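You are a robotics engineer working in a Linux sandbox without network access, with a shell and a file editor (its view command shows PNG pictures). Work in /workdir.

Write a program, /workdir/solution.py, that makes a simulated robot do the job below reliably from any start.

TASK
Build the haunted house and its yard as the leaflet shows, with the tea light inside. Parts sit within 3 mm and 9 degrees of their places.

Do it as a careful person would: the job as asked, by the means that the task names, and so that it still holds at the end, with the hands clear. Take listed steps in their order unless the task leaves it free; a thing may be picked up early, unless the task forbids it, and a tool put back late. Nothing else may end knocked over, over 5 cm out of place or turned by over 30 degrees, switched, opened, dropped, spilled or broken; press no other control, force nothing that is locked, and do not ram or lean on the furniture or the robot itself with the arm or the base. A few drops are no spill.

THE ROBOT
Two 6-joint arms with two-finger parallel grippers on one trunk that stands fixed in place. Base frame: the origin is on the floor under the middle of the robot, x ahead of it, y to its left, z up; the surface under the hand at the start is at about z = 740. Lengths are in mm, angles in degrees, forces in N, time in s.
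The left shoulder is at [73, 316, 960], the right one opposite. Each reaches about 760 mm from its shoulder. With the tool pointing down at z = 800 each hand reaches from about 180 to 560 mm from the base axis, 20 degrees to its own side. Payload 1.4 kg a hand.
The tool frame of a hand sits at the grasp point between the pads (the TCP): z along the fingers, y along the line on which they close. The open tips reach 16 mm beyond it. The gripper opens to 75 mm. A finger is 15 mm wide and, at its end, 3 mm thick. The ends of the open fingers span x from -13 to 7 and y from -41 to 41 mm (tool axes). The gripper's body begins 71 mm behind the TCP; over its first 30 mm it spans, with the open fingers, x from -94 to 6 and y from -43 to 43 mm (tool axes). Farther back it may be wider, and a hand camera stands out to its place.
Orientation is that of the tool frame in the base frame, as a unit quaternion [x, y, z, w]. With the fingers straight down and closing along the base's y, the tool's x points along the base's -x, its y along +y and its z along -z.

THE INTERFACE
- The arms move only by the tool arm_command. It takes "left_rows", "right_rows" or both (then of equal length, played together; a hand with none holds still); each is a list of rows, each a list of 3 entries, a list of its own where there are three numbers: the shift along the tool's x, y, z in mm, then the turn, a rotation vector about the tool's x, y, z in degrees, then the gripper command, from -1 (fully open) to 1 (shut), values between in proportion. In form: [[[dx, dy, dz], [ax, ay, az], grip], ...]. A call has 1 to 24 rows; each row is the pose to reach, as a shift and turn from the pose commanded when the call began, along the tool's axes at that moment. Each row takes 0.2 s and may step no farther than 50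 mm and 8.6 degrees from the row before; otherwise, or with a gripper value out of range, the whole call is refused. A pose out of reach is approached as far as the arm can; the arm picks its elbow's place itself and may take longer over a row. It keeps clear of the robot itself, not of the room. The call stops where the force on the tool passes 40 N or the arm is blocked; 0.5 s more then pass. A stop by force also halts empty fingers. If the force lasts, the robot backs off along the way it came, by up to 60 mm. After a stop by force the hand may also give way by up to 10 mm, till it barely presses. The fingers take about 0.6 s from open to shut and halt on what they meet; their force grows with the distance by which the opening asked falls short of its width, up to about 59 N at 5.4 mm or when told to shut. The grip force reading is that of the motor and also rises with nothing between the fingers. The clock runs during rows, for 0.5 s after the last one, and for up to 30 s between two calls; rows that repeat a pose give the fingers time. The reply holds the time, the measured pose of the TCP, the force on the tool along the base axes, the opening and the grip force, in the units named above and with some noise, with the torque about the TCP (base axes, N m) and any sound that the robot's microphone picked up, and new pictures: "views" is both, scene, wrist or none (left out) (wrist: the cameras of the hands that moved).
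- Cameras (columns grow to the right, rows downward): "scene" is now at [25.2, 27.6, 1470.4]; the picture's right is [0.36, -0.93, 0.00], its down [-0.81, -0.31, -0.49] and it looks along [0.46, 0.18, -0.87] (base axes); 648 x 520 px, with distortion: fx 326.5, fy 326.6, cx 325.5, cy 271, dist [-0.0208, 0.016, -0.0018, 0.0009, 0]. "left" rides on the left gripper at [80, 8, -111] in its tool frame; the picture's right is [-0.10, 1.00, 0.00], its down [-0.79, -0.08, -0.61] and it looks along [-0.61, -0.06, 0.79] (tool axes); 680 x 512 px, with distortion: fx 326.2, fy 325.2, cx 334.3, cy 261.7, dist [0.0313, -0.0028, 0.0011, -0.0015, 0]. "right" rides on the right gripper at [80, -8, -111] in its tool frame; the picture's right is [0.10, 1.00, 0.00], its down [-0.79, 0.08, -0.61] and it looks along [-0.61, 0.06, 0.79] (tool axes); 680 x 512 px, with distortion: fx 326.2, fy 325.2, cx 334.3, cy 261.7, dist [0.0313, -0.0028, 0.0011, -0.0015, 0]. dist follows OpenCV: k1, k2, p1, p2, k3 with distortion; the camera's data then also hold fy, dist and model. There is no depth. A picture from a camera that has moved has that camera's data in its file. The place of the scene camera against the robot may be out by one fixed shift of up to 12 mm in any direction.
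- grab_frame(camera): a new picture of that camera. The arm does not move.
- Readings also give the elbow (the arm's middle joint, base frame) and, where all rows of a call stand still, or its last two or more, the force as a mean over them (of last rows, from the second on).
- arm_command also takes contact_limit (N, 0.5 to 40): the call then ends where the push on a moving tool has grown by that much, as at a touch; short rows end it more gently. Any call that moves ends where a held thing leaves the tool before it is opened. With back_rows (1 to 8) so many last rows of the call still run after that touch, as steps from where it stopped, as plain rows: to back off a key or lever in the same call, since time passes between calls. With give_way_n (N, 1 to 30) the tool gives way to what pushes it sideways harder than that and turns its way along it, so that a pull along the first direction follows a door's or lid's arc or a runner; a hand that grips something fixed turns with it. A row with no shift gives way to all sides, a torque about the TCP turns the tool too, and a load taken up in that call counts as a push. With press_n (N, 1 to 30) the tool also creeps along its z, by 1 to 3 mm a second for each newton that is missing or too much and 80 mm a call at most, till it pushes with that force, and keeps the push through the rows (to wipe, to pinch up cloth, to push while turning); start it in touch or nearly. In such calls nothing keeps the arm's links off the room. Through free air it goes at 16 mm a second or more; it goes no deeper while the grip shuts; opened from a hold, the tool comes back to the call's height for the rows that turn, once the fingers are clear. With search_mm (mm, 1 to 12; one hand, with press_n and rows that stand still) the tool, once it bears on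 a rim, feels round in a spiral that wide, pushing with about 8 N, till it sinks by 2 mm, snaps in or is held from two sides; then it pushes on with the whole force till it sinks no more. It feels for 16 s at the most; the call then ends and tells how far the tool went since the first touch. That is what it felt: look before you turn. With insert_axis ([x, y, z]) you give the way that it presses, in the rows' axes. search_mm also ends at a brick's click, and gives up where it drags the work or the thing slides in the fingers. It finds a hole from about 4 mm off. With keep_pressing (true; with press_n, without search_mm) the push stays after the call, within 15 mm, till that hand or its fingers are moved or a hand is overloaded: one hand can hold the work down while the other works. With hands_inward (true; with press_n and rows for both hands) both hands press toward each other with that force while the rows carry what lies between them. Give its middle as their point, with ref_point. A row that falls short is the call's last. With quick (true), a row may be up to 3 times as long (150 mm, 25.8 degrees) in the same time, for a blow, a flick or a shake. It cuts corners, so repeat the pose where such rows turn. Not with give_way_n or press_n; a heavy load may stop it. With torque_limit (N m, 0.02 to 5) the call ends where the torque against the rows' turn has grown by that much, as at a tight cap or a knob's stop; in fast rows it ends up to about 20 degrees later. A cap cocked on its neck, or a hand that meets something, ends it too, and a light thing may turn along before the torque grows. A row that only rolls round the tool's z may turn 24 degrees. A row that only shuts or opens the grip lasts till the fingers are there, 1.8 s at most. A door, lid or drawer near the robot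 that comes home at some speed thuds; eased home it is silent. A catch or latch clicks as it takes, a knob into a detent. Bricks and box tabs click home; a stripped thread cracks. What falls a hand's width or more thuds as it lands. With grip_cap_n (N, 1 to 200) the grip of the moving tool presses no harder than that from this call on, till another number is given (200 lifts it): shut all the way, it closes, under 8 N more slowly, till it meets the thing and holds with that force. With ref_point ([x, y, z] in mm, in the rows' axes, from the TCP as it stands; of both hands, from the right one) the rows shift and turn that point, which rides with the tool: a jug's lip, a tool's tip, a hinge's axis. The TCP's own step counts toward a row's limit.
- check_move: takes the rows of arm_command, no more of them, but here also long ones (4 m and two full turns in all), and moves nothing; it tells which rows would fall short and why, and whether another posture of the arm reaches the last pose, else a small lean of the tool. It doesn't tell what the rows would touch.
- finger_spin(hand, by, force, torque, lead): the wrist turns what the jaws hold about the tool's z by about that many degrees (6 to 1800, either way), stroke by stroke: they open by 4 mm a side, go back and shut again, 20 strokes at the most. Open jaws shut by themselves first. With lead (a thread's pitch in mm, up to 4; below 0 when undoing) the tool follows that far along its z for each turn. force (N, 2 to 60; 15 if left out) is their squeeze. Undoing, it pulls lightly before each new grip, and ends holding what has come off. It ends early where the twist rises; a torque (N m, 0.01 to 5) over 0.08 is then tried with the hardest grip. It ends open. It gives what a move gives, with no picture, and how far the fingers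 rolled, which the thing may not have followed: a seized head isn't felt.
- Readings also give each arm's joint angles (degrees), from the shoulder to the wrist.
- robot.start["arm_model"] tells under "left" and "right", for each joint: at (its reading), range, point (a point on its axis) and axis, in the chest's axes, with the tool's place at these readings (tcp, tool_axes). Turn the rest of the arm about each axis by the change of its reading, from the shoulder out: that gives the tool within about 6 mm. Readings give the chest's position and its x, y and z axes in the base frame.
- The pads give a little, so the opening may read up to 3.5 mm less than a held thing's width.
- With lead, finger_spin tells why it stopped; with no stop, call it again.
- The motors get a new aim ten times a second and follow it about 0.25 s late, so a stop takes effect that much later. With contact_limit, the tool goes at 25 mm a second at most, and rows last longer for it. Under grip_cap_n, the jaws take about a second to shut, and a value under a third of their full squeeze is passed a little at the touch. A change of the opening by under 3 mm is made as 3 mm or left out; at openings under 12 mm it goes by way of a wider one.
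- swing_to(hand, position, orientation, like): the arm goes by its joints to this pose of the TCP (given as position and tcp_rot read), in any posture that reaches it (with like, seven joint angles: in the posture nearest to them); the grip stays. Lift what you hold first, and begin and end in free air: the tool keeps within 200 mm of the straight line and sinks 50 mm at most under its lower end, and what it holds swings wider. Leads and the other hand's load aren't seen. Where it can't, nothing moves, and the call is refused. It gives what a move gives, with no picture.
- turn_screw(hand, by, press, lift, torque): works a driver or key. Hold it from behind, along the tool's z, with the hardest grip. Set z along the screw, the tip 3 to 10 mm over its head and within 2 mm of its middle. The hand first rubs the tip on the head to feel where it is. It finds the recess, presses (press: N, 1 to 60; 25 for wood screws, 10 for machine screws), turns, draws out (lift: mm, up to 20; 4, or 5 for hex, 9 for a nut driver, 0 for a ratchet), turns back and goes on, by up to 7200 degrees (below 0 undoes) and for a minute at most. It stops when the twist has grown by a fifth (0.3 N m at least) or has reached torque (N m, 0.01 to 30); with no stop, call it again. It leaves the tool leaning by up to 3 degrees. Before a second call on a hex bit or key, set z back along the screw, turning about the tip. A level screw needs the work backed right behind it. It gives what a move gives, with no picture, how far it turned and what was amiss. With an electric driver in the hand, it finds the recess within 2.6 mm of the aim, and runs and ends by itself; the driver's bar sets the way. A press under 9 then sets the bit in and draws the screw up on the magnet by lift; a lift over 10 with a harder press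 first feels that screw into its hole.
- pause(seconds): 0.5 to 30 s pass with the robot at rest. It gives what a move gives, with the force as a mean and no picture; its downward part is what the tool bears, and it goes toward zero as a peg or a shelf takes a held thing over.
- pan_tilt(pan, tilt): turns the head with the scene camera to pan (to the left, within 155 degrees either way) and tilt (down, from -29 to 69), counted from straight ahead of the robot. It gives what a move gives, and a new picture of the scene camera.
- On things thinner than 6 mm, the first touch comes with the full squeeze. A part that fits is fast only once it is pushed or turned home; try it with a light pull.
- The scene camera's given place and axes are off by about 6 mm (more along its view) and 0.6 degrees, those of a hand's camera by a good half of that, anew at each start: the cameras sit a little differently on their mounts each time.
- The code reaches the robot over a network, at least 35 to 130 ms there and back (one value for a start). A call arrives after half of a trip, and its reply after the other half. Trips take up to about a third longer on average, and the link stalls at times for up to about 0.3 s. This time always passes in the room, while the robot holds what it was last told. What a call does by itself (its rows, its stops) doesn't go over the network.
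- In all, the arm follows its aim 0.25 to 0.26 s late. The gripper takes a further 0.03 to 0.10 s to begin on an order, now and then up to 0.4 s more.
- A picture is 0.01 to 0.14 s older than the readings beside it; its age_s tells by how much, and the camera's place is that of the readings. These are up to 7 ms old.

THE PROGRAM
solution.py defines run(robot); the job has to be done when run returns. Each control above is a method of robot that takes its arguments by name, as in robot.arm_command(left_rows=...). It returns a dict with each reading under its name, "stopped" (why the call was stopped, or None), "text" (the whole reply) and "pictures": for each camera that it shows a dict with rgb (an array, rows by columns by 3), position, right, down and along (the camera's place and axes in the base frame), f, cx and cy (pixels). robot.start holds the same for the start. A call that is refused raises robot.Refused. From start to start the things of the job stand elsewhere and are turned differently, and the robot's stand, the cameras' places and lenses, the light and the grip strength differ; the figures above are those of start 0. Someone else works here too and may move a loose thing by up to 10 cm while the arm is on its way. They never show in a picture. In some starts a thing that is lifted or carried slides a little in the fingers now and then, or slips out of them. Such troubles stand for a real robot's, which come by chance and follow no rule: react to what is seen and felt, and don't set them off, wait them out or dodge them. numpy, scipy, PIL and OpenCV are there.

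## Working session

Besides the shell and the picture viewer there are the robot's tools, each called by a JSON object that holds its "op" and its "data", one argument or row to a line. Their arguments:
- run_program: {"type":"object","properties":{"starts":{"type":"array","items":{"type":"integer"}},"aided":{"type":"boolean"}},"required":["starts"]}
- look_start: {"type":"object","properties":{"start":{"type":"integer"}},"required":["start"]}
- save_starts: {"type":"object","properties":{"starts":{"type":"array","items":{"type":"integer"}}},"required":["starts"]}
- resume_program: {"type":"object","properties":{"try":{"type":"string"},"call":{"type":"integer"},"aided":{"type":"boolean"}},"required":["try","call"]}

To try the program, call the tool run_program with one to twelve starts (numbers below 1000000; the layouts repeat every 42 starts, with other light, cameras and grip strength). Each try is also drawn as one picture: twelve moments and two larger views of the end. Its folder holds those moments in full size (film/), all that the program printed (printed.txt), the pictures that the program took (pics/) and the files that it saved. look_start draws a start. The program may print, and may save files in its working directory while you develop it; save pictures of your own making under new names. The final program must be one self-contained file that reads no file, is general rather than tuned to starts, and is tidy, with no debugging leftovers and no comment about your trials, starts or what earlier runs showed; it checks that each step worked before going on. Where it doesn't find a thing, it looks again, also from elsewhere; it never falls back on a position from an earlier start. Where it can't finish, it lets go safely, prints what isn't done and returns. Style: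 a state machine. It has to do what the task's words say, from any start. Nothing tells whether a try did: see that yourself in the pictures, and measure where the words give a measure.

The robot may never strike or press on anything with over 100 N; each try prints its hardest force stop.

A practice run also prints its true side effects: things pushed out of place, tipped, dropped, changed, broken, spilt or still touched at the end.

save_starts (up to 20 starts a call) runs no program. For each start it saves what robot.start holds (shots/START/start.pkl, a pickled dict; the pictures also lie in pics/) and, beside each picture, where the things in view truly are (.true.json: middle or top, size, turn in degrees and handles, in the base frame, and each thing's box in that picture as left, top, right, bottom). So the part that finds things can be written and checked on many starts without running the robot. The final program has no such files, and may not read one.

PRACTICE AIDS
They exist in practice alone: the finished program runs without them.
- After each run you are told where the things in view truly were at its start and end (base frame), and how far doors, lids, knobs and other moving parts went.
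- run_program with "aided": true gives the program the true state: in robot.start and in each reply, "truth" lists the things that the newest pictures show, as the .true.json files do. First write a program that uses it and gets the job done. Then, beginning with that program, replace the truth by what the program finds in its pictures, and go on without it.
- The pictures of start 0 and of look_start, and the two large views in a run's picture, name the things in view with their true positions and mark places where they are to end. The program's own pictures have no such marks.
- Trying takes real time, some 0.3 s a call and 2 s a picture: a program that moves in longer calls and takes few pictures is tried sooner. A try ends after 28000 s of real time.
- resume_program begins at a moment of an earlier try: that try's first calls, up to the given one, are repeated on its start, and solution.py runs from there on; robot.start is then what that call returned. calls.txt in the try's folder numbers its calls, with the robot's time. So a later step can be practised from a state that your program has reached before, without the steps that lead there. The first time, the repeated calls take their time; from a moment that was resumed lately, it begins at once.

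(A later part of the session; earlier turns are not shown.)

```bash
cd /workdir/dev; sed -n 1,423p src/70_skills.py
```

```text
# --------------------------------------------------------------------------
# Skills: taking hold, measuring what is held, fitting it, letting go
# --------------------------------------------------------------------------

IN_FINGERS = np.array([0.7, 0.2, 0.7, 0.3, 0.7, 0.3])  # doubt about a held piece, in the tool's axes
SLIPS = np.array([1.0, 0, 1.0, 0, 1.5, 0])  # how it may slide there
SEATED, LAID = [0.3, 0.3, 0.15, 0.6, 0.2, 0.4], [1.5, 1.5, 0.3, 0.3, 0.3, 1.5]
NUDGED = np.array([1.0, 1.0, 0, 0, 0, 0.5])
FLEX, PAD_GIVE = [0.1, 0.15, 0.2, 0.6, 0.6, 0.5], [0.5, 0.3, 0.5, 1.0, 0.7, 0.7]  # under a push, unseen by the motors
LANDING = np.array([0, -2.0])  # where a leading edge is set down: along its joint, and across it toward the far wall
SLIP_ON_SLOPE, SUNK = 2.4, -1.5  # how far it slips downhill as it lands; how deep it is once it has hooked in
SOFT_GRIP, FULL_GRIP, MOST_STALLS = 25, 200, 8


def rubbing(phase, force):
    """A sideways force that goes round a figure of eight once while the phase goes from 0 to 1."""
    return force * np.array([0.6 * math.sin(4 * math.pi * phase), math.sin(2 * math.pi * phase), 0])


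class Hand:
    """One hand at work on one thing."""

    def __init__(self, finder, side, name, grasp):
        self.finder, self.belief, self.arms, self.eyes = finder, finder.belief, finder.arms, finder.eyes
        self.side, self.name, self.grasp = side, name, grasp

    def holds(self):
        return self.belief.things[self.name].parent == self.side

    def grips(self):
        return abs(self.belief.arms[self.side].opening + 1 - self.grasp.width) < 1.8 + 0.07 * self.grasp.width

    def check_grip(self):
        if not self.grips():
            raise Trouble(f"the {self.name} is not between the fingers")

    def tool_for(self, pose):
        """Where the tool is when the held piece is at this pose."""
        return pose @ inv(self.belief.local(self.name))

    def ways_out(self, tool, lean):
        """The ways from a grasp to free air that are in reach, each with its cost: along the fingers, then up."""
        room, opening = Room(self.belief), (1 - self.arms.grips[self.side]) * FULL_OPENING / 2
        for back, up in itertools.product((0, 18, BACK_OFF, 45, 60, 85), (0, 25, 50, 80, 110)):
            corner = tool @ shift(z=-back) @ lean
            way = [corner, shift(z=up) @ corner]
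            spare = slack(self.belief.postures(self.side, np.array([drawn_in(self.side, pose, 3) for pose in way]))).min()
            if back + up > 30 and spare > 0:
                passed = np.array(between(tool, corner, 12) + between(*way, 12))
                free = room.clearance(self.side, passed, opening, alone=True)
                merit = min(free[-1], 18) + 5 * min(free.min(), 4) + 6 * min(spare, 2.5)
                yield math.hypot(back, up) / 8 + 1.2 * up / 50 - merit, way

    def way_out(self, tool):
        """The best of them; the hand leans on its way only if the arm is at its limits."""
        for leans in ([np.eye(4)], *([turn(axis, way * angle) for axis in (0, 1) for way in (1, -1)] for angle in (4, 9))):
            ways = [way for lean in leans for way in self.ways_out(tool, lean)]
            if ways:
                return min(ways, key=lambda entry: entry[0])[1]
        raise NoRoute(f"no way to or from the {self.name}")

    @property
    def carrier(self):
        """The board that the thing stands in, or the loose thing itself."""
        return self.belief.things[self.name].parent or self.name

    def sight(self):
        """Find the thing and its board in the hand's own picture; gives the carrier's fit."""
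        picture = self.eyes.take(self.side)
        self.eyes.fingers(picture)
        if self.carrier in LOOSE:
            self.finder.boards_in(picture)
        fit = self.eyes.find(picture, self.carrier, LOOSE_MOVES if self.carrier in LOOSE else BOARD_MOVES)
        if fit and self.carrier != self.name:
            self.eyes.find(picture, self.name)
        return fit

    def take_hold(self, lean):
        def grip():
            return self.belief.pose(self.name) @ turn(0, lean) @ self.grasp.pose

        self.arms.set_opening(self.side, jaw_gap(self.grasp, True))
        planned = grip()
        corner, start = self.way_out(planned)
        self.arms.go(self.side, start, [corner, planned])
        if not self.sight():
            raise Missing(self.carrier)
        if gap(planned, grip())[0] > 12:
            raise Trouble(f"the {self.name} has moved")
        planned, corner = grip(), grip() @ inv(planned) @ corner
        self.arms.slide(self.side, corner, planned)
        fit = self.sight()
        if fit is not None and fit.share < 0.25 or gap(planned, grip())[0] > 9:
            self.arms.slide(self.side, corner, start)
            raise Missing(self.carrier)
        self.arms.settle(self.side, grip(), (2.0, 0.9, 2.0))
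        self.arms.jaws(self.side, 0, grip_cap_n=SOFT_GRIP if self.name == "tea light" else FULL_GRIP)
        self.check_grip()

    def attach(self):
        """The pads have centred the piece and set it square between them."""
        off = untwist(inv(self.belief.pose(self.side)) @ self.belief.pose(self.name) @ self.grasp.pose)
        self.belief.put(self.name, self.side, twist(off * (1, 0, 1, 0, 1, 0)) @ inv(self.grasp.pose), [0] * 6)
        self.belief.loosen(self.name, IN_FINGERS, self.grasp.pose)

    def board_stays(self, board):
        fit = self.eyes.thing(self.eyes.take(self.side), board)
        return fit is None or fit.share > 0.45

    def draw_out(self, spot, depth):
        """Lift the piece straight out of its joint, rocking it if it binds. Tells whether it came; else it is put back."""
        start, piece = self.belief.pose(self.side), self.belief.pose(self.name)
        up = (self.belief.pose(spot.board) @ spot.place)[:3, 2] if spot.board else np.array([0, 0, 1.0])

        def rise(height):
            self.arms.slide(self.side, shift(*height * up) @ start, step=6)
            self.check_grip()
            return (self.belief.pose(self.side) - start)[:3, 3] @ up

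        for sideways in (0, 0.8, 1.5):
            if sideways:
                self.arms.play(self.side, [self.arms.bearing(
                    self.side, shift(*part * depth * up) @ start, piece[:3, :3] @ rubbing(2 * part, sideways) + 1.5 * up,
                    piece[:3, 3]) for part in np.linspace(0, 1, 24)])
            short = depth + HOVER - rise(depth + HOVER)
            doubtful = spot.joint == "slot" and depth > 5 and short > 1.5
            if spot.joint == "flat" or short < 5.3 and (not doubtful or self.board_stays(spot.board)):
                return True
            if rise(0) > 4.5:  # it had come out, and now stands on the board
                rise(depth + HOVER)
                return True
        return False

    def get_clear(self, spot):
        """Lift the piece off a joint, if it is still at it."""
        if spot.board:
            x, y, z = (inv(self.belief.pose(spot.board) @ spot.place) @ self.belief.pose(self.name))[:3, 3]
            if math.hypot(x, y) < 15 and z < spot.stroke + 6:
                self.draw_out(spot, spot.stroke - z)

    def set_down(self):
        """Lower the piece onto whatever is under it, and let go."""
        tools = np.array([shift(z=-depth) @ self.belief.pose(self.side) for depth in range(0, 400, 4)])
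        self.arms.slide(self.side, tools[np.argmax(Room(self.belief).clearance(self.side, tools) < 2)])
        self.let_go()
        self.belief.attach(self.name, None, LAID)
        self.withdraw()

    def let_go(self):
        self.arms.relax(self.side)
        self.arms.jaws(self.side, jaw_gap(self.grasp, False), grip_cap_n=FULL_GRIP)

    def withdraw(self):
        self.arms.slide(self.side, *self.way_out(self.belief.pose(self.side)), step=12)

    def leave(self, spot, pose):
        """Let go of the piece, which sits at a spot, and draw the hand back."""
        self.let_go()
        if spot.joint == "flat":
            pose = self.belief.pose(self.name)
            self.belief.put(self.name, None, flat(*pose[:2, 3], TOP, heading(pose)), LAID)
        else:
            self.belief.put(self.name, spot.board, pose, SEATED)
        self.withdraw()

    def drag(self, board, goal):
        """Slide a board over the table."""
        here, riders = self.belief.pose(board), Room(self.belief).lying_on(board)
        hold, pull = inv(here) @ self.belief.pose(self.side), unit(goal[:3, 3] - here[:3, 3])
        force = (2.0 if board == "base" else 4.0) * pull + (0, 0, 0.7)
        self.arms.play(self.side, [self.arms.bearing(self.side, pose @ hold, force, pose[:3, 3])
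                                   for pose in [here] + between(here, goal, 10, 2.5)])
        self.let_go()
        moved = self.belief.pose(self.side) @ inv(hold)
        self.belief.put(board, None, flat(*moved[:2, 3], TOP, heading(moved)), [2.5, 2.5, 0.1, 0.05, 0.05, 1.5])
        for name in riders:
            self.belief.put(name, None, self.belief.pose(board) @ inv(here) @ self.belief.pose(name), LOOSE_MOVES)
        self.withdraw()


class Fitting:
    """A held piece is fitted at a spot, watched by the other hand's camera."""

    def __init__(self, hand, spot, pose, manner):
        self.hand, self.spot, self.pose, self.manner = hand, spot, pose, manner
        self.belief, self.arms, self.eyes = hand.belief, hand.arms, hand.eyes
        self.side, self.name, self.watcher = hand.side, hand.name, None
        self.edge, self.draw, self.lean = hooking(spot.joint, manner) if manner else (np.zeros(3), 1, 0.0)
        self.aim = (LANDING + (SLIP_ON_SLOPE * pose[2, 0], 0)) * bool(manner)

    def seat(self):
        """Where the piece is to end; a cross-lap follows the pieces that it goes onto."""
        belief, mouth, offset = self.belief, self.pose @ shift(z=self.spot.stroke), np.zeros(3)
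        for mate in self.spot.mates:
            moved = inv(mouth) @ belief.local(mate) @ inv(belief.things[mate].nominal) @ mouth
            offset[:2] += np.clip(moved[:2, 3], -2.5, 2.5) / len(self.spot.mates)
        if self.name == "bat":  # a push on the ridge's outer end would lever it up
            offset[1] += 0.8 * self.pose[1, 1]
        return belief.pose(self.spot.board) @ self.pose @ shift(*offset)

    def state(self):
        """The piece's offsets and turns from its seat."""
        return untwist(inv(self.seat()) @ self.belief.pose(self.name))

    def tool(self, relative):
        return self.hand.tool_for(self.seat() @ relative)

    def leaning(self, along, across, height, lean=90.0):
        """The piece's pose with its leading edge so far from the joint's mouth."""
        return shift(z=self.spot.stroke) @ leaning(self.edge, np.clip(self.lean, -lean, lean), (along, across * self.draw, height))

    def leading(self, state):
        """How far the leading edge is from the joint's mouth."""
        return (apply(twist(state), [self.edge])[0] - self.edge - (0, 0, self.spot.stroke)) * (1, self.draw, 1)

    def engaged(self):
        """Whether the piece is so deep in a cross-lap that it might take its mates along if it were drawn out."""
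        state = self.state()
        return self.spot.joint == "lap" and state[2] < self.spot.stroke / 2 - 3 and norm(state[:2]) < 9

    def push(self, relative, press, sideways=(0, 0, 0), point=(0, 0, 0), way=(0, 0, 0)):
        """The command that holds the piece at a pose and has it push; on a slope, it presses more downward than inward."""
        seat = self.seat()
        force = seat[:3, :3] @ sideways - press * unit(seat[:3, 2] + (0, 0, 1))
        return self.arms.bearing(self.side, self.tool(relative), force, apply(seat @ relative, [point])[0], seat[:3, :3] @ way)

    def bear(self, across, press, pull, way):
        """The command under which the leading edge, so far across from where it is, presses and pulls on its way."""
        axes = self.seat()[:3, :3] * (1, self.draw, 1)
        move = shift(*across * axes[:, 1])
        return self.arms.bearing(self.side, move @ self.belief.pose(self.side), axes @ (0, pull, -press),
                                 apply(move @ self.belief.pose(self.name), [self.edge])[0], axes @ way)

    def arrive(self):
        self.arms.go(self.side, self.tool(self.leaning(*self.aim, HOVER)), [self.tool(np.eye(4))])
        self.hand.check_grip()

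    def post_watcher(self):
        """The other hand goes where it sees the piece's face and the board, clear of all that is to come."""
        other, piece, seated = OTHER[self.side], self.belief.pose(self.name), self.tool(np.eye(4))
        busy = np.array([self.belief.pose(self.side), seated, seated @ shift(z=-60), shift(z=70) @ seated])
        middle = apply(np.array([piece, self.seat()]), SKINS[kind_of(self.name)]).mean((0, 1))
        views = self.eyes.best_views(other, middle, [self.name, self.name, self.spot.board], (160, 360),
                                     facing=None if self.name in LOOSE else piece[:3, 1])
        self.watcher = None
        for view in views[:8]:
            if Room(self.belief).suppose(other, view).from_other_arm(self.side, busy).min() > 10:
                try:
                    self.arms.travel(other, self.arms.posture_for(other, view))
                    self.watcher = other
                    return
                except NoRoute:
                    continue

    def look(self):
        """Pictures of the piece and its joint; tells by how many cameras the board and the piece were seen."""
        seen = Counter()
        for camera in filter(None, (self.watcher, self.side)):
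            picture = self.eyes.take(camera)
            slips = 6 * SLIPS if camera == self.watcher or self.name in ROOFS else None
            seen["board"] += bool(self.eyes.find(picture, self.spot.board, BOARD_MOVES))
            for mate in self.spot.mates:
                self.eyes.find(picture, mate)
            seen[camera] += bool(self.eyes.find(picture, self.name, slips, self.hand.grasp.pose))
        return seen

    def measure(self):
        """Make sure of where the piece sits in the fingers and where its joint is."""
        self.belief.loosen(self.name, SLIPS, self.hand.grasp.pose)
        self.belief.loosen(self.spot.board, NUDGED)
        for attempt in range(3):
            if attempt or self.watcher is None:
                self.post_watcher()
            seen = self.look()
            if seen["board"] and (seen[self.watcher] or seen[self.side] and (attempt or self.name in LOOSE)):
                return
        if not seen["board"]:
            raise Missing(self.spot.board)

    def glance(self):
        """The state as the cameras show it while the piece is pressed, and arm and pads have given a little."""
        belief, board = self.belief, self.spot.board
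        pictures = [self.eyes.take(camera) for camera in (self.watcher, self.side) if camera]
        belief.loosen(board, 0.7 * NUDGED)
        for picture in pictures[:-1]:
            self.eyes.find(picture, board, BOARD_MOVES)
        unstrained = belief.x.copy(), belief.P.copy()
        belief.loosen((self.side, "wobble"), FLEX)
        belief.loosen(self.name, PAD_GIVE, self.hand.grasp.pose)
        self.eyes.find(pictures[-1], board)
        for picture in pictures:
            self.eyes.find(picture, self.name, 6 * SLIPS if picture.camera == self.watcher else None, self.hand.grasp.pose)
        state = self.state()
        belief.x, belief.P = unstrained
        return state

    def hover(self, relative, tolerance):
        self.arms.slide(self.side, self.tool(relative))
        self.arms.settle(self.side, self.tool(relative), tolerance, self.belief.local(self.name) @ shift(*self.edge), 3)

    def follow(self, *legs):
        """Go through commands, each reached in its number of rows. They may lie beyond the arm's reach."""
        aims = [self.arms.aims[self.side]]
        for aim, rows in legs:
            aims += ramp(aims[-1], aim, rows)
        with suppress(NoRoute):
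            self.arms.play(self.side, aims[1:])
        self.hand.check_grip()

    def wiggle(self, relative, press, sideways):
        """Press, and rub round."""
        self.follow(*((self.push(relative @ turn(2, 0.9 * math.cos(6 * math.pi * phase)), press, rubbing(phase, sideways)), 1)
                      for phase in np.linspace(0, 1, 13)))

    def sweep(self, height, first):
        """Slide the piece's foot to and fro across its slot, under a light press."""
        self.follow(*((self.push(shift(0, way, height), press, (0, 1.7 * way, 0), way=(0, 3 * way, -1)), rows)
                      for way, press, rows in ((0, 1.3, 2), (first, 1.3, 5), (-first, 1.3, 9), (0, self.press, 4))))

    def land(self):
        """Set the leading edge down in the joint's mouth; gives its height. If it misses, lift it and aim off."""
        dipped = -0.6 if self.spot.joint == "slot" else SUNK
        for _ in range(4):
            self.hover(self.leaning(*self.aim, 3.5), (1.3, 1.3, 2.0))
            self.arms.slide(self.side, self.tool(self.leaning(*self.aim, -2.7)), step=2.5)
            along, across, height = self.leading(self.glance())
            if abs(along) < 1.45 and -3.7 < across < -0.3 and height < 1.5 or height < dipped and abs(along) < 2.0 and across < 1.2:
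                return height
            lag = self.leading(self.state())[:2] - self.aim
            self.aim = np.clip(self.aim - 0.75 * ((along, across) - LANDING - 0.4 * lag), LANDING - 4.5, LANDING + 4.5)
        return None

    def hook(self, height):
        """Draw the leading edge, lightly pressed, against the joint's far wall; tells whether it has caught there."""
        down, onward = (0, 0, -3), (0, 3, 1.5)
        for pull in (1.2, 2.0, 2.8):
            if height < SUNK:
                break
            before, drawn = self.leading(self.state())[2], self.bear(2.5, 1.1, pull, onward)
            self.follow((self.bear(0, 1.2, 0, down), 2), (drawn, 4), (drawn, 1), (self.bear(2.5, 2.6, pull / 2, down), 3))
            along, across, height = (0, 0, -3) if self.leading(self.state())[2] < before - 2.2 else self.leading(self.glance())
            if abs(along) > 2.7 or across > 3:
                return False
            if self.spot.joint == "slot" and across > -1.1:  # a slot is too narrow for a leaning edge to sink far
                return across < 1.5
        return height < SUNK

    def right(self):
        """Turn the piece upright about its leading edge."""
        pull = np.array([0, 1.3 * self.draw, 0])
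        self.follow((self.push(self.leaning(0, 0.3, -2.5), 2.2, pull, self.edge), 2),
                    (self.push(self.leaning(0, 0.3, -4, 3.0), 2.7, pull / 2, self.edge), 6), (self.push(np.eye(4), self.press), 4))

    def lower(self):
        """Lower the piece in short steps; where it is held up, centre it anew, or rub it in."""
        stroke, stalls = self.spot.stroke, 0
        if not self.engaged():
            self.hover(shift(z=stroke + 4), (0.9, 0.7, 2.5))
        while self.state()[2] > 1.5:
            wanted = max(self.state()[2] - 9, -2.0)
            self.arms.slide(self.side, self.tool(shift(z=wanted)), step=5)
            self.hand.check_grip()
            _, across, height = self.state()[:3]
            if height < 1.5 or height < wanted + 3.5 and abs(across) < 3.2:
                continue
            stalls, (_, across, seen) = stalls + 1, self.glance()[:3]
            if seen < 1.6 or stalls > MOST_STALLS:
                return seen < 1.6
            if self.name in GABLES and seen < TAB + 2.5 and stalls % 2:
                self.sweep(height, -math.copysign(1, across))
            elif seen < stroke - 4 and (seen < TAB + 2.5 and abs(across) < 2.5 or stalls % 3 == 0):
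                self.wiggle(shift(z=height), self.press, 0.3 * self.press + 0.35 * min(stalls, 4))
            else:
                eased = shift(z=height + np.clip(abs(across), 3, 6))
                self.hover(eased, 9.0)
                self.belief.loosen(self.spot.board, NUDGED)
                self.look()
                self.hover(eased, (0.6, 0.6, 2.5))
        return True

    @property
    def press(self):
        return 1.5 if self.name == "bat" else 2.8

    def press_home(self):
        """Rub the piece down till it is seen to be home."""
        highest, widest = {"recess": (4.0, 4.0), "flat": (3.0, 8.0)}.get(self.spot.joint, (1.6, 3.0))
        for sideways in (0.4, 0.6, 0):
            seen = self.glance()
            missed = self.manner and seen[2] > self.spot.stroke - 1 and (self.spot.joint != "slot" or norm(seen[:2]) > 1.8)
            if seen[2] < highest or not sideways or missed:
                return seen[2] < highest and norm(seen[:2]) < widest
            self.wiggle(np.eye(4), self.press, sideways * self.press)

    def insert(self):
        """Tells whether the piece went home."""
        if self.spot.joint == "flat":
            self.arms.slide(self.side, self.tool(np.eye(4)), step=5)
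            self.follow((self.push(np.eye(4), self.press), 4))
        elif self.manner:
            height = self.land()
            if height is None or not self.hook(height):
                return False
            self.right()
        elif not self.lower():
            return False
        return self.press_home()

    def back_out(self):
        """Take the piece off its joint, upright and centred so that it does not bind; tells whether it came.

        Deep in a cross-lap it is only eased.
        """
        height = self.state()[2]
        if self.engaged():
            self.arms.slide(self.side, self.tool(shift(z=height + 2)))
            return True
        if height < self.spot.stroke - 2.5:
            self.arms.slide(self.side, self.tool(shift(z=height)))
        if not self.hand.draw_out(self.spot, max(self.spot.stroke - self.state()[2], -9)):
            return False
        self.arms.slide(self.side, self.tool(self.leaning(*self.aim, HOVER)))
        return True
```

```bash
cd /workdir/dev; ./lg 031_start424 530 665 -m | cut -c1-175
```

```text
849#530 r jaws<take_holdx2 w 3.2
850#531 r slide<risex5 w 3.2
850#531 drawn left fence True
850#531 CARRY left fence cpu 161
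854#532 l travel<parkx16 w 13.1
860#533 r travel<gox23 w 3.2
860#533 FIT left fence cpu 162
866#534 l travel<post_watcherx24 w 13.1
868#537 r slide<hoverx2 w 3.2 state [1.4 -0.6 11.0 15.8 -0.4 0.1] edge [1.4 0.5 2.8]
869#538 r slide<settlex2 w 3.2 state [1.7 -0.5 10.4 15.8 -0.6 0.1] edge [1.7 0.4 2.2]
870#539 r slide<settlex2 w 3.2 state [2.0 1.6 10.8 16.0 -0.1 -0.0] edge [2.0 -1.6 2.6]
871#540 r slide<settlex2 w 3.2 state [2.1 1.8 10.4 16.0 -0.3 0.0] edge [2.1 -1.9 2.2]
873#541 r slide<landx4 w 3.2 state [1.9 2.0 9.9 16.1 -0.2 -0.1] edge [1.9 -2.1 1.7]
873#543 GLANCE land left fence aim [0.0 -2.0] read [1.9 -2.9 1.5] seen [2.9 -3.7 1.9] state [2.9 3.6 10.2 16.3 -0.4 -0.5]
875#544 r slide<hoverx2 w 3.2 state [2.2 1.1 10.4 15.8 -0.4 -0.2] edge [2.2 -1.2 2.1]
876#545 r slide<settlex2 w 3.2 state [0.2 1.9 10.6 15.9 -0.3 0.0] edge [0.2 -2.0 2.4]
877#546 r slide<settlex2 w 3.2 state [-1.5 1.4 12.4 16.2 -0.0 -0.2] edge [-1.5 -1.5 4.1]
878#547 r slide<landx4 w 3.2 state [-0.8 1.2 10.0 16.1 -0.1 0.1] edge [-0.8 -1.3 1.7]
878#549 GLANCE land left fence aim [-1.6 -1.0] read [-0.6 -1.3 1.7] seen [0.6 -2.5 1.9] state [0.6 2.4 10.2 16.2 -0.2 -0.4]
880#550 r slide<hoverx2 w 3.2 state [-0.2 1.5 10.5 16.0 -0.2 -0.0] edge [-0.2 -1.5 2.2]
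881#551 r slide<settlex2 w 3.2 state [-0.1 0.6 11.0 15.9 -0.1 0.1] edge [-0.1 -0.7 2.7]
882#552 r slide<settlex2 w 3.2 state [0.1 0.7 10.5 15.9 -0.2 -0.3] edge [0.0 -0.8 2.2]
883#553 r slide<settlex2 w 3.2 state [-0.4 0.9 11.7 15.9 -0.3 -0.0] edge [-0.4 -1.0 3.4]
884#554 r slide<landx4 w 3.2 state [-0.0 0.9 9.9 15.8 -0.2 -0.1] edge [-0.0 -1.0 1.6]
884#556 GLANCE land left fence aim [-1.7 -0.7] read [0.0 -0.8 1.6] seen [1.0 -1.5 1.9] state [1.0 1.5 10.2 16.0 -0.3 -0.5]
886#557 r slide<hoverx2 w 3.2 state [-0.4 0.5 12.6 15.8 -0.4 0.1] edge [-0.4 -0.5 4.4]
887#558 r slide<settlex2 w 3.2 state [-1.4 1.2 12.6 15.9 -0.1 -0.1] edge [-1.4 -1.3 4.3]
889#559 r slide<landx4 w 3.2 state [-1.1 1.7 9.5 16.0 -0.2 -0.2] edge [-1.1 -1.8 1.2]
889#561 GLANCE land left fence aim [-1.9 -1.1] read [-1.0 -1.8 1.2] seen [-0.4 -2.3 1.5] state [-0.4 2.3 9.8 16.0 -0.5 -0.6]
889#561 INSERT left fence right slot manner -1 FAIL 22s
891#562 r slide<risex3 w 3.2 state [-1.3 1.6 21.2 16.1 -0.0 -0.1] edge [-1.3 -1.6 13.0]
891#562 drawn left fence True
892#563 r slide<back_outx2 w 3.2 state [-0.1 0.6 20.5 16.0 -0.2 0.1] edge [-0.1 -0.6 12.2]
894#566 r slide<hoverx2 w 3.2 state [-0.0 0.4 11.8 16.0 -0.5 0.1] edge [-0.0 -0.4 3.6]
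894#567 r slide<settlex2 w 3.2 state [0.2 0.4 11.1 15.8 -0.3 -0.1] edge [0.2 -0.4 2.8]
896#568 r slide<settlex2 w 3.2 state [0.3 0.3 10.3 15.9 -0.3 0.1] edge [0.3 -0.4 2.0]
896#569 r slide<settlex2 w 3.2 state [-0.0 1.4 11.0 16.0 -0.1 -0.1] edge [-0.0 -1.5 2.8]
898#570 r slide<landx4 w 3.2 state [-0.2 0.7 9.0 16.0 -0.1 -0.2] edge [-0.2 -0.8 0.7]
898#572 GLANCE land left fence aim [-1.4 -1.1] read [-0.3 -0.5 0.7] seen [-0.2 -0.9 1.6] state [-0.2 0.8 9.9 16.2 0.2 -0.3]
900#573 r slide<hoverx2 w 3.2 state [0.3 -0.7 10.7 15.6 -0.3 0.2] edge [0.3 0.6 2.5]
901#574 r slide<settlex2 w 3.2 state [-0.6 1.1 11.6 15.8 -0.1 0.2] edge [-0.6 -1.2 3.3]
902#575 r slide<landx4 w 3.2 state [0.6 0.7 8.9 15.7 -0.2 -0.4] edge [0.5 -0.8 0.6]
902#577 GLANCE land left fence aim [-0.9 -1.7] read [0.6 -0.7 0.6] seen [0.2 -0.8 1.4] state [0.2 0.8 9.6 15.9 -0.0 -0.3]
906#578 r follow<hookx10 w 3.2 state [-1.1 -1.7 7.5 15.6 0.2 -0.3] edge [-1.2 1.6 -0.7]
906#580 GLANCE hook left fence aim [-0.9 -1.7] read [-1.2 1.6 -0.7] seen [-0.2 0.2 0.9] state [-0.1 -0.3 9.2 16.1 0.2 -0.3]
910#581 r follow<rightx12 w 3.2 state [-1.0 -1.6 1.1 0.5 -0.2 -0.1] edge [-1.0 1.6 -6.6]
910#583 GLANCE press_home left fence aim [-0.9 -1.7] read [-1.1 1.4 -6.6] seen [-0.3 0.2 -5.6] state [-0.3 -0.2 2.1 1.0 -0.1 -0.0]
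914#584 r follow<wigglex13 w 3.2 state [-1.5 -0.9 2.1 0.1 0.2 0.3] edge [-1.5 0.9 -5.6]
914#586 GLANCE press_home left fence aim [-0.9 -1.7] read [-1.5 1.1 -5.6] seen [0.2 0.1 -5.6] state [0.2 -0.1 2.1 0.5 0.0 0.3]
918#587 r follow<wigglex13 w 3.2 state [-1.2 -1.1 1.6 0.0 0.1 0.4] edge [-1.2 1.1 -6.1]
918#589 GLANCE press_home left fence aim [-0.9 -1.7] read [-1.2 1.1 -6.1] seen [-0.2 0.1 -5.4] state [-0.2 -0.1 2.3 0.3 0.3 0.2]
918#589 INSERT left fence right slot manner -1 FAIL 26s
920#590 r slide<back_outx2 w 3.2 state [-1.0 -0.5 2.0 -0.0 0.2 -0.0] edge [-1.0 0.5 -5.7]
922#591 r slide<risex5 w 3.2 state [-1.4 -0.7 21.5 -0.1 0.4 0.1] edge [-1.4 0.7 13.8]
922#591 drawn left fence True
924#592 r slide<back_outx7 w 3.2 state [0.5 2.4 21.6 15.8 -0.1 -0.4] edge [0.4 -2.4 13.4]
925#595 r slide<hoverx2 w 3.2 state [-0.8 2.2 13.4 16.1 -0.1 0.1] edge [-0.8 -2.3 5.1]
927#596 r slide<landx5 w 3.2 state [0.1 1.1 8.7 15.9 -0.0 -0.0] edge [0.1 -1.1 0.5]
927#598 GLANCE land left fence aim [-0.9 -1.7] read [0.0 -1.5 0.4] seen [-0.7 -1.3 1.9] state [-0.7 1.2 10.1 15.6 0.3 0.2]
929#599 r slide<hoverx2 w 3.2 state [1.7 0.8 10.0 15.8 -0.4 0.3] edge [1.7 -0.9 1.8]
930#600 r slide<settlex2 w 3.2 state [0.7 1.4 11.3 16.0 0.0 -0.1] edge [0.7 -1.5 3.1]
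931#601 r slide<landx4 w 3.2 state [-0.8 2.5 9.0 16.2 0.2 -0.1] edge [-0.8 -2.6 0.8]
931#603 GLANCE land left fence aim [-0.1 -2.2] read [-0.8 -2.6 0.7] seen [-1.4 -2.0 2.1] state [-1.4 1.9 10.4 15.7 0.5 0.3]
933#604 r slide<hoverx2 w 3.2 state [1.7 2.7 10.1 16.0 -0.1 0.1] edge [1.7 -2.8 1.8]
934#605 r slide<landx3 w 3.2 state [1.1 1.4 8.8 15.8 0.0 0.0] edge [1.1 -1.5 0.6]
934#607 GLANCE land left fence aim [0.8 -2.3] read [1.1 -1.5 0.5] seen [0.7 -1.8 2.0] state [0.7 1.7 10.3 16.0 0.4 0.0]
936#608 r slide<hoverx2 w 3.2 state [2.1 1.3 10.9 15.9 -0.3 0.1] edge [2.1 -1.4 2.7]
937#609 r slide<settlex2 w 3.2 state [-2.0 3.4 14.0 16.0 0.4 -0.3] edge [-2.0 -3.5 5.8]
938#610 r slide<settlex2 w 3.2 state [0.0 3.1 11.9 16.0 0.1 -0.0] edge [0.0 -3.2 3.6]
940#611 r slide<landx4 w 3.2 state [1.6 2.7 9.1 15.8 -0.0 -0.3] edge [1.6 -2.7 0.9]
940#613 GLANCE land left fence aim [0.4 -2.2] read [1.4 -2.3 0.9] seen [0.6 -1.5 2.0] state [0.6 1.5 10.2 15.9 0.3 -0.1]
940#613 INSERT left fence right slot manner -1 FAIL 16s
942#614 r slide<risex3 w 3.2 state [1.4 1.6 20.2 15.9 -0.1 -0.2] edge [1.3 -1.6 11.9]
942#614 drawn left fence True
943#615 r slide<back_outx2 w 3.2 state [1.0 2.4 21.5 16.0 -0.1 0.2] edge [1.0 -2.5 13.2]
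943#615 PRINT fit: the left fence does not go in
943#615 RECOVER left fence cpu 175
943#615 CALIBRATE left fence cpu 175
943#615 EXAMINE left fence cpu 175
943#615 CARRY left fence cpu 175
944#616 r travel<gox3 w 3.2
944#616 FIT left fence cpu 175
947#617 l travel<post_watcherx5 w 13.1
949#620 r slide<hoverx2 w 3.2 state [1.0 1.7 10.2 15.9 -0.1 -0.3] edge [1.0 -1.8 2.0]
950#621 r slide<landx3 w 3.2 state [0.2 1.9 9.4 16.1 -0.1 -0.0] edge [0.2 -1.9 1.1]
950#623 GLANCE land left fence aim [0.0 -2.0] read [0.4 -2.4 1.1] seen [0.7 -2.6 2.0] state [0.7 2.6 10.3 16.1 -0.0 -0.2]
952#624 r slide<hoverx2 w 3.2 state [0.5 1.1 10.5 15.9 -0.2 -0.0] edge [0.5 -1.2 2.3]
954#625 r slide<landx4 w 3.2 state [1.5 1.3 10.1 15.8 -0.3 -0.0] edge [1.5 -1.3 1.8]
954#627 GLANCE land left fence aim [-0.4 -1.6] read [1.5 -1.3 1.8] seen [2.2 -1.6 2.1] state [2.2 1.6 10.4 15.9 -0.4 -0.1]
956#628 r slide<hoverx2 w 3.2 state [1.7 1.7 10.3 15.8 -0.4 -0.1] edge [1.7 -1.8 2.1]
957#629 r slide<settlex2 w 3.2 state [-1.1 3.2 11.2 16.0 0.0 -0.2] edge [-1.1 -3.3 2.9]
958#630 r slide<landx4 w 3.2 state [-1.0 2.8 9.5 16.1 -0.1 -0.0] edge [-1.0 -2.8 1.3]
958#632 GLANCE land left fence aim [-1.5 -1.8] read [-1.0 -2.8 1.3] seen [-0.5 -3.1 2.2] state [-0.5 3.1 10.5 16.2 -0.2 -0.1]
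961#633 r slide<hoverx2 w 3.2 state [1.1 1.0 10.6 15.7 -0.5 0.1] edge [1.1 -1.0 2.3]
962#634 r slide<settlex2 w 3.2 state [-0.4 2.0 12.1 16.0 -0.1 -0.2] edge [-0.5 -2.0 3.9]
963#635 r slide<landx4 w 3.2 state [0.0 1.4 9.3 16.1 -0.1 -0.1] edge [0.0 -1.4 1.0]
963#637 GLANCE land left fence aim [-0.9 -1.2] read [0.1 -1.4 1.0] seen [0.7 -1.9 1.6] state [0.7 1.8 9.9 16.2 -0.3 0.1]
963#637 INSERT left fence right slot manner -1 FAIL 16s
965#638 r slide<risex3 w 3.2 state [1.0 0.8 19.9 15.9 -0.5 0.1] edge [1.0 -0.9 11.6]
965#638 drawn left fence True
966#639 r slide<back_outx2 w 3.2 state [-1.2 0.9 21.1 15.9 -0.1 -0.2] edge [-1.2 -0.9 12.9]
968#642 r slide<hoverx2 w 3.2 state [-0.6 2.5 11.6 16.1 0.2 -0.4] edge [-0.6 -2.6 3.4]
970#643 r slide<landx4 w 3.2 state [-0.6 2.5 7.0 16.0 0.1 0.1] edge [-0.6 -2.6 -1.2]
970#645 GLANCE land left fence aim [-1.2 -1.4] read [-0.6 -2.3 -1.2] seen [-0.7 -2.0 0.0] state [-0.7 1.9 8.3 16.0 0.0 0.2]
973#646 r follow<hookx10 w 3.2 state [-0.1 -1.4 5.1 15.7 -0.1 -0.0] edge [-0.1 1.3 -3.2]
973#648 GLANCE hook left fence aim [-1.2 -1.4] read [0.1 1.1 -3.2] seen [-0.0 -0.1 -1.4] state [-0.0 0.0 6.8 16.1 0.3 0.1]
978#649 r follow<rightx12 w 3.2 state [0.2 -0.8 -1.3 0.3 -0.0 -0.1] edge [0.2 0.8 -9.0]
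978#651 GLANCE press_home left fence aim [-1.2 -1.4] read [0.2 0.8 -9.0] seen [0.3 0.3 -7.5] state [0.3 -0.3 0.2 0.7 -0.2 0.3]
978#651 INSERT left fence right slot manner -1 OK 11s
978#651 RELEASE left fence cpu 185
980#652 r relax<let_gox2 w 3.2
981#653 r jaws<let_gox2 w 13.1
984#654 r slide<withdrawx8 w 13.1
984#654 CHECK left fence cpu 186
984#655 offset left fence [0.5 0.3]
984#655 EXAMINE right fence cpu 186
984#655 PLAN right fence cpu 186
984#655 hop right fence right grasp 15 cost 0.0 to place
984#655 PICK right fence cpu 186
989#656 r travel<gox19 w 21.1
991#658 r slide<take_holdx6 w 21.1
993#660 r slide<settlex2 w 21.1
994#661 r jaws<take_holdx2 w 3.2
995#662 r slide<risex5 w 3.2
995#662 drawn right fence True
995#662 CARRY right fence cpu 187
999#663 r travel<gox14 w 3.2
999#663 FIT right fence cpu 188
1001#664 l travel<post_watcherx5 w 13.1
```

```bash
cd /workdir/dev; ./lg 031_start424 520 652 -f | grep -v 'GLANCE' | cut -c1-150 | head -150
```

```text
838#522 CHECK ghost cpu 160
838#523 r base: ok sh 0.80 am 988 su 1 d [0.2 0.2 0.0 0.0 -0.0 -0.0]
838#523 r ghost: ok sh 0.93 am 117 su 1 d [0.2 0.5 -0.8 -0.4 -1.4 -0.9]
838#523 offset ghost [1.3 1.7]
838#523 r ghost: ok sh 0.95 am 120 su 1 d [-0.2 0.1 0.0 0.2 -0.1 -0.1]
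838#523 EXAMINE left fence cpu 160
838#523 PLAN left fence cpu 160
838#523 hop left fence right grasp 17 cost 0.0 to place
838#523 PICK left fence cpu 160
843#525 r fingers: NO sh 0.49 am 44 su 0 d [0.0 0.0 -0.0 0.0 -0.0 -0.0]
843#525 r right rack: ok sh 0.91 am 233 su 2 d [0.3 0.5 0.3 0.1 -0.0 0.0]
843#525 r left fence: ok sh 0.91 am 138 su 1 d [0.3 -0.0 -0.2 0.0 0.0 0.1]
845#527 r right rack: ok sh 0.87 am 225 su 1 d [-0.2 0.2 0.0 0.1 -0.0 -0.0]
845#527 r left fence: ok sh 0.84 am 133 su 1 d [0.1 -0.1 -0.3 -0.0 -0.0 -0.1]
850#531 drawn left fence True
850#531 CARRY left fence cpu 161
860#533 FIT left fence cpu 162
866#535 l base: ok sh 0.76 am 575 su 1 d [-0.2 -0.1 -0.2 -0.2 -0.0 0.3]
866#535 l left fence: ok sh 0.90 am 54 su 6 d [-1.5 -0.9 -0.2 -0.0 -1.5 0.2]
866#536 r base: ok sh 0.83 am 457 su 8 d [1.1 -0.0 -0.6 -0.1 0.1 -0.3]
866#536 r left fence: ok sh 0.62 am 64 su 2 d [-0.4 -0.2 0.6 -0.2 -0.4 -0.1]
873#543 l base: ok sh 0.77 am 571 su 1 d [0.0 -0.8 0.2 -0.0 -0.0 0.0]
873#543 r base: ok sh 0.85 am 451 su 1 d [-0.8 -0.5 -0.6 -0.1 0.1 -0.1]
873#543 l left fence: ok sh 0.86 am 50 su 1 d [0.4 0.3 -0.2 -0.2 -0.1 -0.2]
873#543 r left fence: ok sh 0.62 am 64 su 1 d [-0.1 0.3 0.1 0.4 -0.1 -0.3]
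878#549 l base: ok sh 0.77 am 575 su 0 d [-0.1 -0.1 0.1 0.0 -0.0 -0.0]
878#549 r base: ok sh 0.84 am 425 su 1 d [-1.3 -0.6 -0.4 -0.0 0.1 0.0]
878#549 l left fence: ok sh 0.87 am 51 su 1 d [0.3 0.5 -0.3 -0.1 -0.0 -0.3]
878#549 r left fence: ok sh 0.59 am 62 su 1 d [-0.2 0.2 0.1 0.2 -0.1 -0.3]
884#556 l base: ok sh 0.77 am 579 su 0 d [-0.1 0.2 0.1 -0.0 -0.0 0.0]
884#556 r base: ok sh 0.84 am 427 su 1 d [-0.6 -0.5 -0.6 -0.1 0.1 -0.2]
884#556 l left fence: ok sh 0.86 am 50 su 1 d [0.4 0.4 -0.1 -0.0 -0.0 -0.3]
884#556 r left fence: ok sh 0.59 am 61 su 1 d [-0.2 0.2 0.1 0.1 -0.0 -0.3]
889#561 l base: ok sh 0.77 am 576 su 0 d [-0.1 0.0 0.0 0.0 -0.0 -0.0]
889#561 r base: ok sh 0.83 am 423 su 0 d [-0.0 -0.4 -0.4 -0.1 0.0 -0.2]
889#561 l left fence: ok sh 0.84 am 50 su 1 d [0.6 0.3 -0.1 -0.1 -0.3 -0.5]
889#561 r left fence: ok sh 0.60 am 63 su 0 d [-0.2 0.2 0.1 0.1 0.0 -0.1]
889#561 INSERT left fence right slot manner -1 FAIL 22s
891#562 drawn left fence True
892#564 l base: ok sh 0.77 am 588 su 0 d [-0.1 -0.4 -0.0 -0.0 -0.0 -0.0]
892#564 l left fence: ok sh 0.86 am 51 su 4 d [1.3 0.7 -1.1 0.1 -0.7 -0.0]
892#565 r base: ok sh 0.85 am 459 su 3 d [-0.4 0.3 0.6 0.0 0.2 -0.1]
892#565 r left fence: ok sh 0.63 am 68 su 3 d [-0.3 0.1 0.7 0.0 -0.6 -0.1]
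898#572 l base: ok sh 0.77 am 578 su 0 d [-0.1 0.5 0.0 -0.0 -0.0 0.1]
898#572 r base: ok sh 0.83 am 417 su 1 d [0.1 -0.4 -0.6 -0.0 -0.0 -0.2]
898#572 l left fence: ok sh 0.86 am 51 su 1 d [0.0 0.2 0.1 -0.1 0.3 -0.2]
898#572 r left fence: ok sh 0.67 am 70 su 0 d [-0.1 0.2 0.1 0.2 -0.1 -0.1]
902#577 l base: ok sh 0.78 am 580 su 0 d [-0.1 0.1 -0.0 0.0 -0.0 -0.0]
902#577 r base: ok sh 0.85 am 430 su 1 d [0.9 -0.3 -0.6 -0.0 -0.0 -0.3]
902#577 l left fence: ok sh 0.87 am 51 su 0 d [0.0 0.3 -0.0 0.0 0.2 -0.1]
902#577 r left fence: ok sh 0.68 am 71 su 0 d [-0.1 0.2 0.1 0.1 -0.1 -0.2]
906#580 l base: ok sh 0.78 am 589 su 0 d [0.1 -0.0 0.0 0.0 -0.0 -0.0]
906#580 r base: ok sh 0.79 am 404 su 2 d [-0.6 -1.3 -1.7 -0.2 0.0 -0.1]
906#580 l left fence: ok sh 0.88 am 52 su 1 d [0.3 0.3 0.2 -0.1 0.2 -0.0]
906#580 r left fence: ok sh 0.70 am 73 su 1 d [0.1 0.2 0.1 0.3 -0.2 -0.1]
910#583 l base: ok sh 0.76 am 530 su 0 d [0.1 -0.1 0.0 0.0 -0.0 0.0]
910#583 r base: ok sh 0.81 am 407 su 1 d [-0.5 -1.2 -2.0 -0.4 0.1 -0.1]
910#583 l left fence: ok sh 0.92 am 31 su 0 d [0.0 0.2 0.1 0.2 0.2 -0.0]
910#583 r left fence: ok sh 0.82 am 70 su 0 d [0.2 -0.1 -0.3 -0.0 0.1 0.0]
914#586 l base: ok sh 0.75 am 522 su 0 d [-0.1 0.3 -0.0 0.0 -0.0 0.1]
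914#586 r base: ok sh 0.80 am 405 su 1 d [-0.8 -1.0 -1.1 -0.3 0.2 -0.1]
914#586 l left fence: ok sh 0.95 am 31 su 0 d [0.1 0.2 0.2 0.1 0.2 -0.1]
914#586 r left fence: ok sh 0.82 am 69 su 2 d [0.7 -0.0 -0.5 0.1 -0.2 0.1]
918#589 l base: ok sh 0.76 am 525 su 0 d [0.0 0.0 -0.0 0.0 -0.0 0.0]
918#589 r base: ok sh 0.80 am 405 su 1 d [-0.7 -0.9 -1.3 -0.2 0.0 0.0]
918#589 l left fence: ok sh 0.94 am 30 su 0 d [0.1 0.2 0.2 0.0 0.2 -0.1]
918#589 r left fence: ok sh 0.82 am 70 su 1 d [0.3 0.0 -0.3 0.1 0.0 -0.0]
918#589 INSERT left fence right slot manner -1 FAIL 26s
922#591 drawn left fence True
924#593 l base: ok sh 0.77 am 586 su 1 d [0.6 -0.3 0.0 0.0 -0.0 -0.1]
924#593 l left fence: ok sh 0.87 am 53 su 4 d [1.1 0.9 -0.7 0.1 -0.0 -0.0]
924#594 r base: ok sh 0.86 am 475 su 14 d [-1.9 0.7 1.6 0.2 0.3 -0.1]
924#594 r left fence: ok sh 0.63 am 68 su 4 d [-0.5 0.1 0.9 0.0 -0.7 -0.1]
927#598 l base: ok sh 0.78 am 574 su 0 d [-0.1 -0.3 -0.0 -0.0 -0.0 0.1]
927#598 r base: ok sh 0.84 am 425 su 2 d [1.0 -0.3 -1.5 -0.2 -0.1 -0.2]
927#598 l left fence: ok sh 0.87 am 51 su 0 d [-0.1 -0.0 0.0 -0.3 0.3 0.1]
927#598 r left fence: ok sh 0.59 am 62 su 1 d [-0.1 -0.2 0.1 -0.1 -0.0 0.0]
931#603 l base: ok sh 0.78 am 578 su 0 d [0.0 -0.0 0.0 -0.0 -0.0 -0.0]
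931#603 r base: ok sh 0.84 am 425 su 2 d [0.7 0.0 -1.5 -0.1 -0.1 -0.2]
931#603 l left fence: ok sh 0.88 am 52 su 0 d [-0.2 -0.0 0.0 -0.3 0.4 0.1]
931#603 r left fence: ok sh 0.57 am 59 su 1 d [-0.0 -0.4 0.1 -0.3 -0.1 0.1]
934#607 l base: ok sh 0.77 am 573 su 0 d [0.0 0.0 0.0 -0.0 -0.0 -0.0]
934#607 r base: ok sh 0.84 am 427 su 1 d [0.3 -0.3 -1.5 -0.2 -0.0 -0.1]
934#607 l left fence: ok sh 0.87 am 51 su 1 d [-0.1 0.1 0.0 -0.3 0.4 0.2]
934#607 r left fence: ok sh 0.63 am 66 su 1 d [-0.2 0.2 0.1 0.3 -0.0 -0.4]
940#613 l base: ok sh 0.77 am 579 su 0 d [0.2 0.4 0.0 0.0 -0.0 0.0]
940#613 r base: ok sh 0.83 am 425 su 2 d [0.8 0.5 -1.0 -0.1 -0.1 -0.2]
940#613 l left fence: ok sh 0.87 am 51 su 0 d [-0.2 -0.0 0.1 -0.2 0.3 0.3]
940#613 r left fence: ok sh 0.62 am 65 su 1 d [-0.2 0.2 0.1 0.2 0.0 -0.4]
940#613 INSERT left fence right slot manner -1 FAIL 16s
942#614 drawn left fence True
943#615 PRINT fit: the left fence does not go in
943#615 RECOVER left fence cpu 175
943#615 CALIBRATE left fence cpu 175
943#615 EXAMINE left fence cpu 175
943#615 CARRY left fence cpu 175
944#616 FIT left fence cpu 175
947#618 l base: ok sh 0.75 am 605 su 0 d [-0.3 -0.1 0.1 -0.1 -0.0 0.1]
947#618 l left fence: ok sh 0.90 am 60 su 1 d [-1.1 0.2 0.2 0.0 0.9 0.1]
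947#619 r base: ok sh 0.87 am 475 su 2 d [0.3 0.5 -0.2 -0.0 0.0 -0.1]
947#619 r left fence: ok sh 0.64 am 68 su 1 d [-0.1 0.0 0.5 0.0 -0.3 -0.1]
950#623 l base: ok sh 0.74 am 585 su 0 d [-0.3 -0.3 0.0 -0.0 -0.0 0.1]
950#623 r base: ok sh 0.84 am 427 su 1 d [0.0 -0.2 -0.7 0.1 -0.0 -0.1]
950#623 l left fence: ok sh 0.88 am 49 su 1 d [0.3 0.3 -0.1 -0.0 0.1 -0.1]
950#623 r left fence: ok sh 0.61 am 64 su 0 d [-0.1 0.1 0.1 0.1 -0.1 -0.2]
954#627 l base: ok sh 0.75 am 594 su 0 d [-0.0 0.1 0.0 -0.0 -0.0 0.0]
954#627 r base: ok sh 0.85 am 433 su 0 d [-0.2 -0.2 -0.3 -0.0 0.0 -0.1]
954#627 l left fence: ok sh 0.89 am 50 su 1 d [0.4 0.3 -0.1 -0.0 -0.1 0.1]
954#627 r left fence: ok sh 0.64 am 67 su 0 d [-0.0 0.0 0.0 0.1 -0.1 -0.2]
958#632 l base: ok sh 0.75 am 591 su 0 d [-0.1 0.1 0.0 0.0 -0.0 0.0]
958#632 r base: ok sh 0.83 am 424 su 0 d [0.1 -0.4 -0.9 -0.1 -0.0 -0.1]
958#632 l left fence: ok sh 0.89 am 51 su 1 d [0.5 0.2 0.1 -0.2 -0.1 0.1]
958#632 r left fence: ok sh 0.58 am 61 su 1 d [-0.1 0.1 0.1 0.2 -0.0 -0.3]
963#637 l base: ok sh 0.76 am 601 su 0 d [-0.1 0.1 -0.0 -0.0 -0.0 0.0]
963#637 r base: ok sh 0.85 am 427 su 1 d [0.2 -0.6 -0.8 -0.1 0.1 -0.3]
963#637 l left fence: ok sh 0.89 am 50 su 1 d [0.5 0.2 -0.1 -0.3 -0.1 0.1]
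963#637 r left fence: ok sh 0.61 am 64 su 1 d [-0.1 0.2 0.1 0.3 -0.0 -0.3]
963#637 INSERT left fence right slot manner -1 FAIL 16s
965#638 drawn left fence True
966#640 l base: ok sh 0.75 am 609 su 0 d [-0.0 0.0 -0.0 0.0 -0.0 0.0]
966#640 l left fence: ok sh 0.89 am 57 su 6 d [0.8 0.8 -1.3 0.1 0.1 0.0]
966#641 r base: ok sh 0.87 am 466 su 4 d [-1.0 0.1 0.6 0.0 0.2 -0.1]
966#641 r left fence: ok sh 0.70 am 74 su 2 d [0.3 0.0 -0.7 -0.0 0.3 0.0]
970#645 l base: ok sh 0.75 am 599 su 0 d [-0.0 0.3 -0.0 -0.0 -0.0 0.0]
970#645 r base: ok sh 0.84 am 420 su 1 d [0.5 -0.2 -0.9 -0.1 -0.1 -0.1]
970#645 l left fence: ok sh 0.90 am 52 su 1 d [0.1 -0.6 0.5 -0.4 -0.1 0.1]
970#645 r left fence: ok sh 0.61 am 66 su 1 d [0.1 0.3 -0.1 0.4 -0.1 0.0]
973#648 l base: ok sh 0.74 am 600 su 0 d [-0.1 -0.3 -0.0 -0.0 -0.0 -0.0]
973#648 r base: ok sh 0.79 am 405 su 2 d [-0.1 -1.2 -1.8 -0.2 -0.2 0.1]
973#648 l left fence: ok sh 0.90 am 38 su 0 d [-0.0 -0.1 0.3 0.1 0.2 0.1]
973#648 r left fence: ok sh 0.72 am 78 su 0 d [0.0 0.0 -0.1 0.0 0.1 0.1]
978#651 l base: ok sh 0.73 am 539 su 0 d [-0.1 -0.0 -0.0 -0.0 -0.0 0.0]
978#651 r base: ok sh 0.80 am 403 su 1 d [0.1 -0.7 -1.9 -0.3 0.1 -0.1]
978#651 l left fence: ok sh 0.91 am 24 su 0 d [-0.2 -0.2 0.1 0.2 0.1 0.2]
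978#651 r left fence: ok sh 0.85 am 73 su 0 d [0.1 -0.1 -0.0 -0.0 -0.1 0.0]
978#651 INSERT left fence right slot manner -1 OK 11s
978#651 RELEASE left fence cpu 185
```

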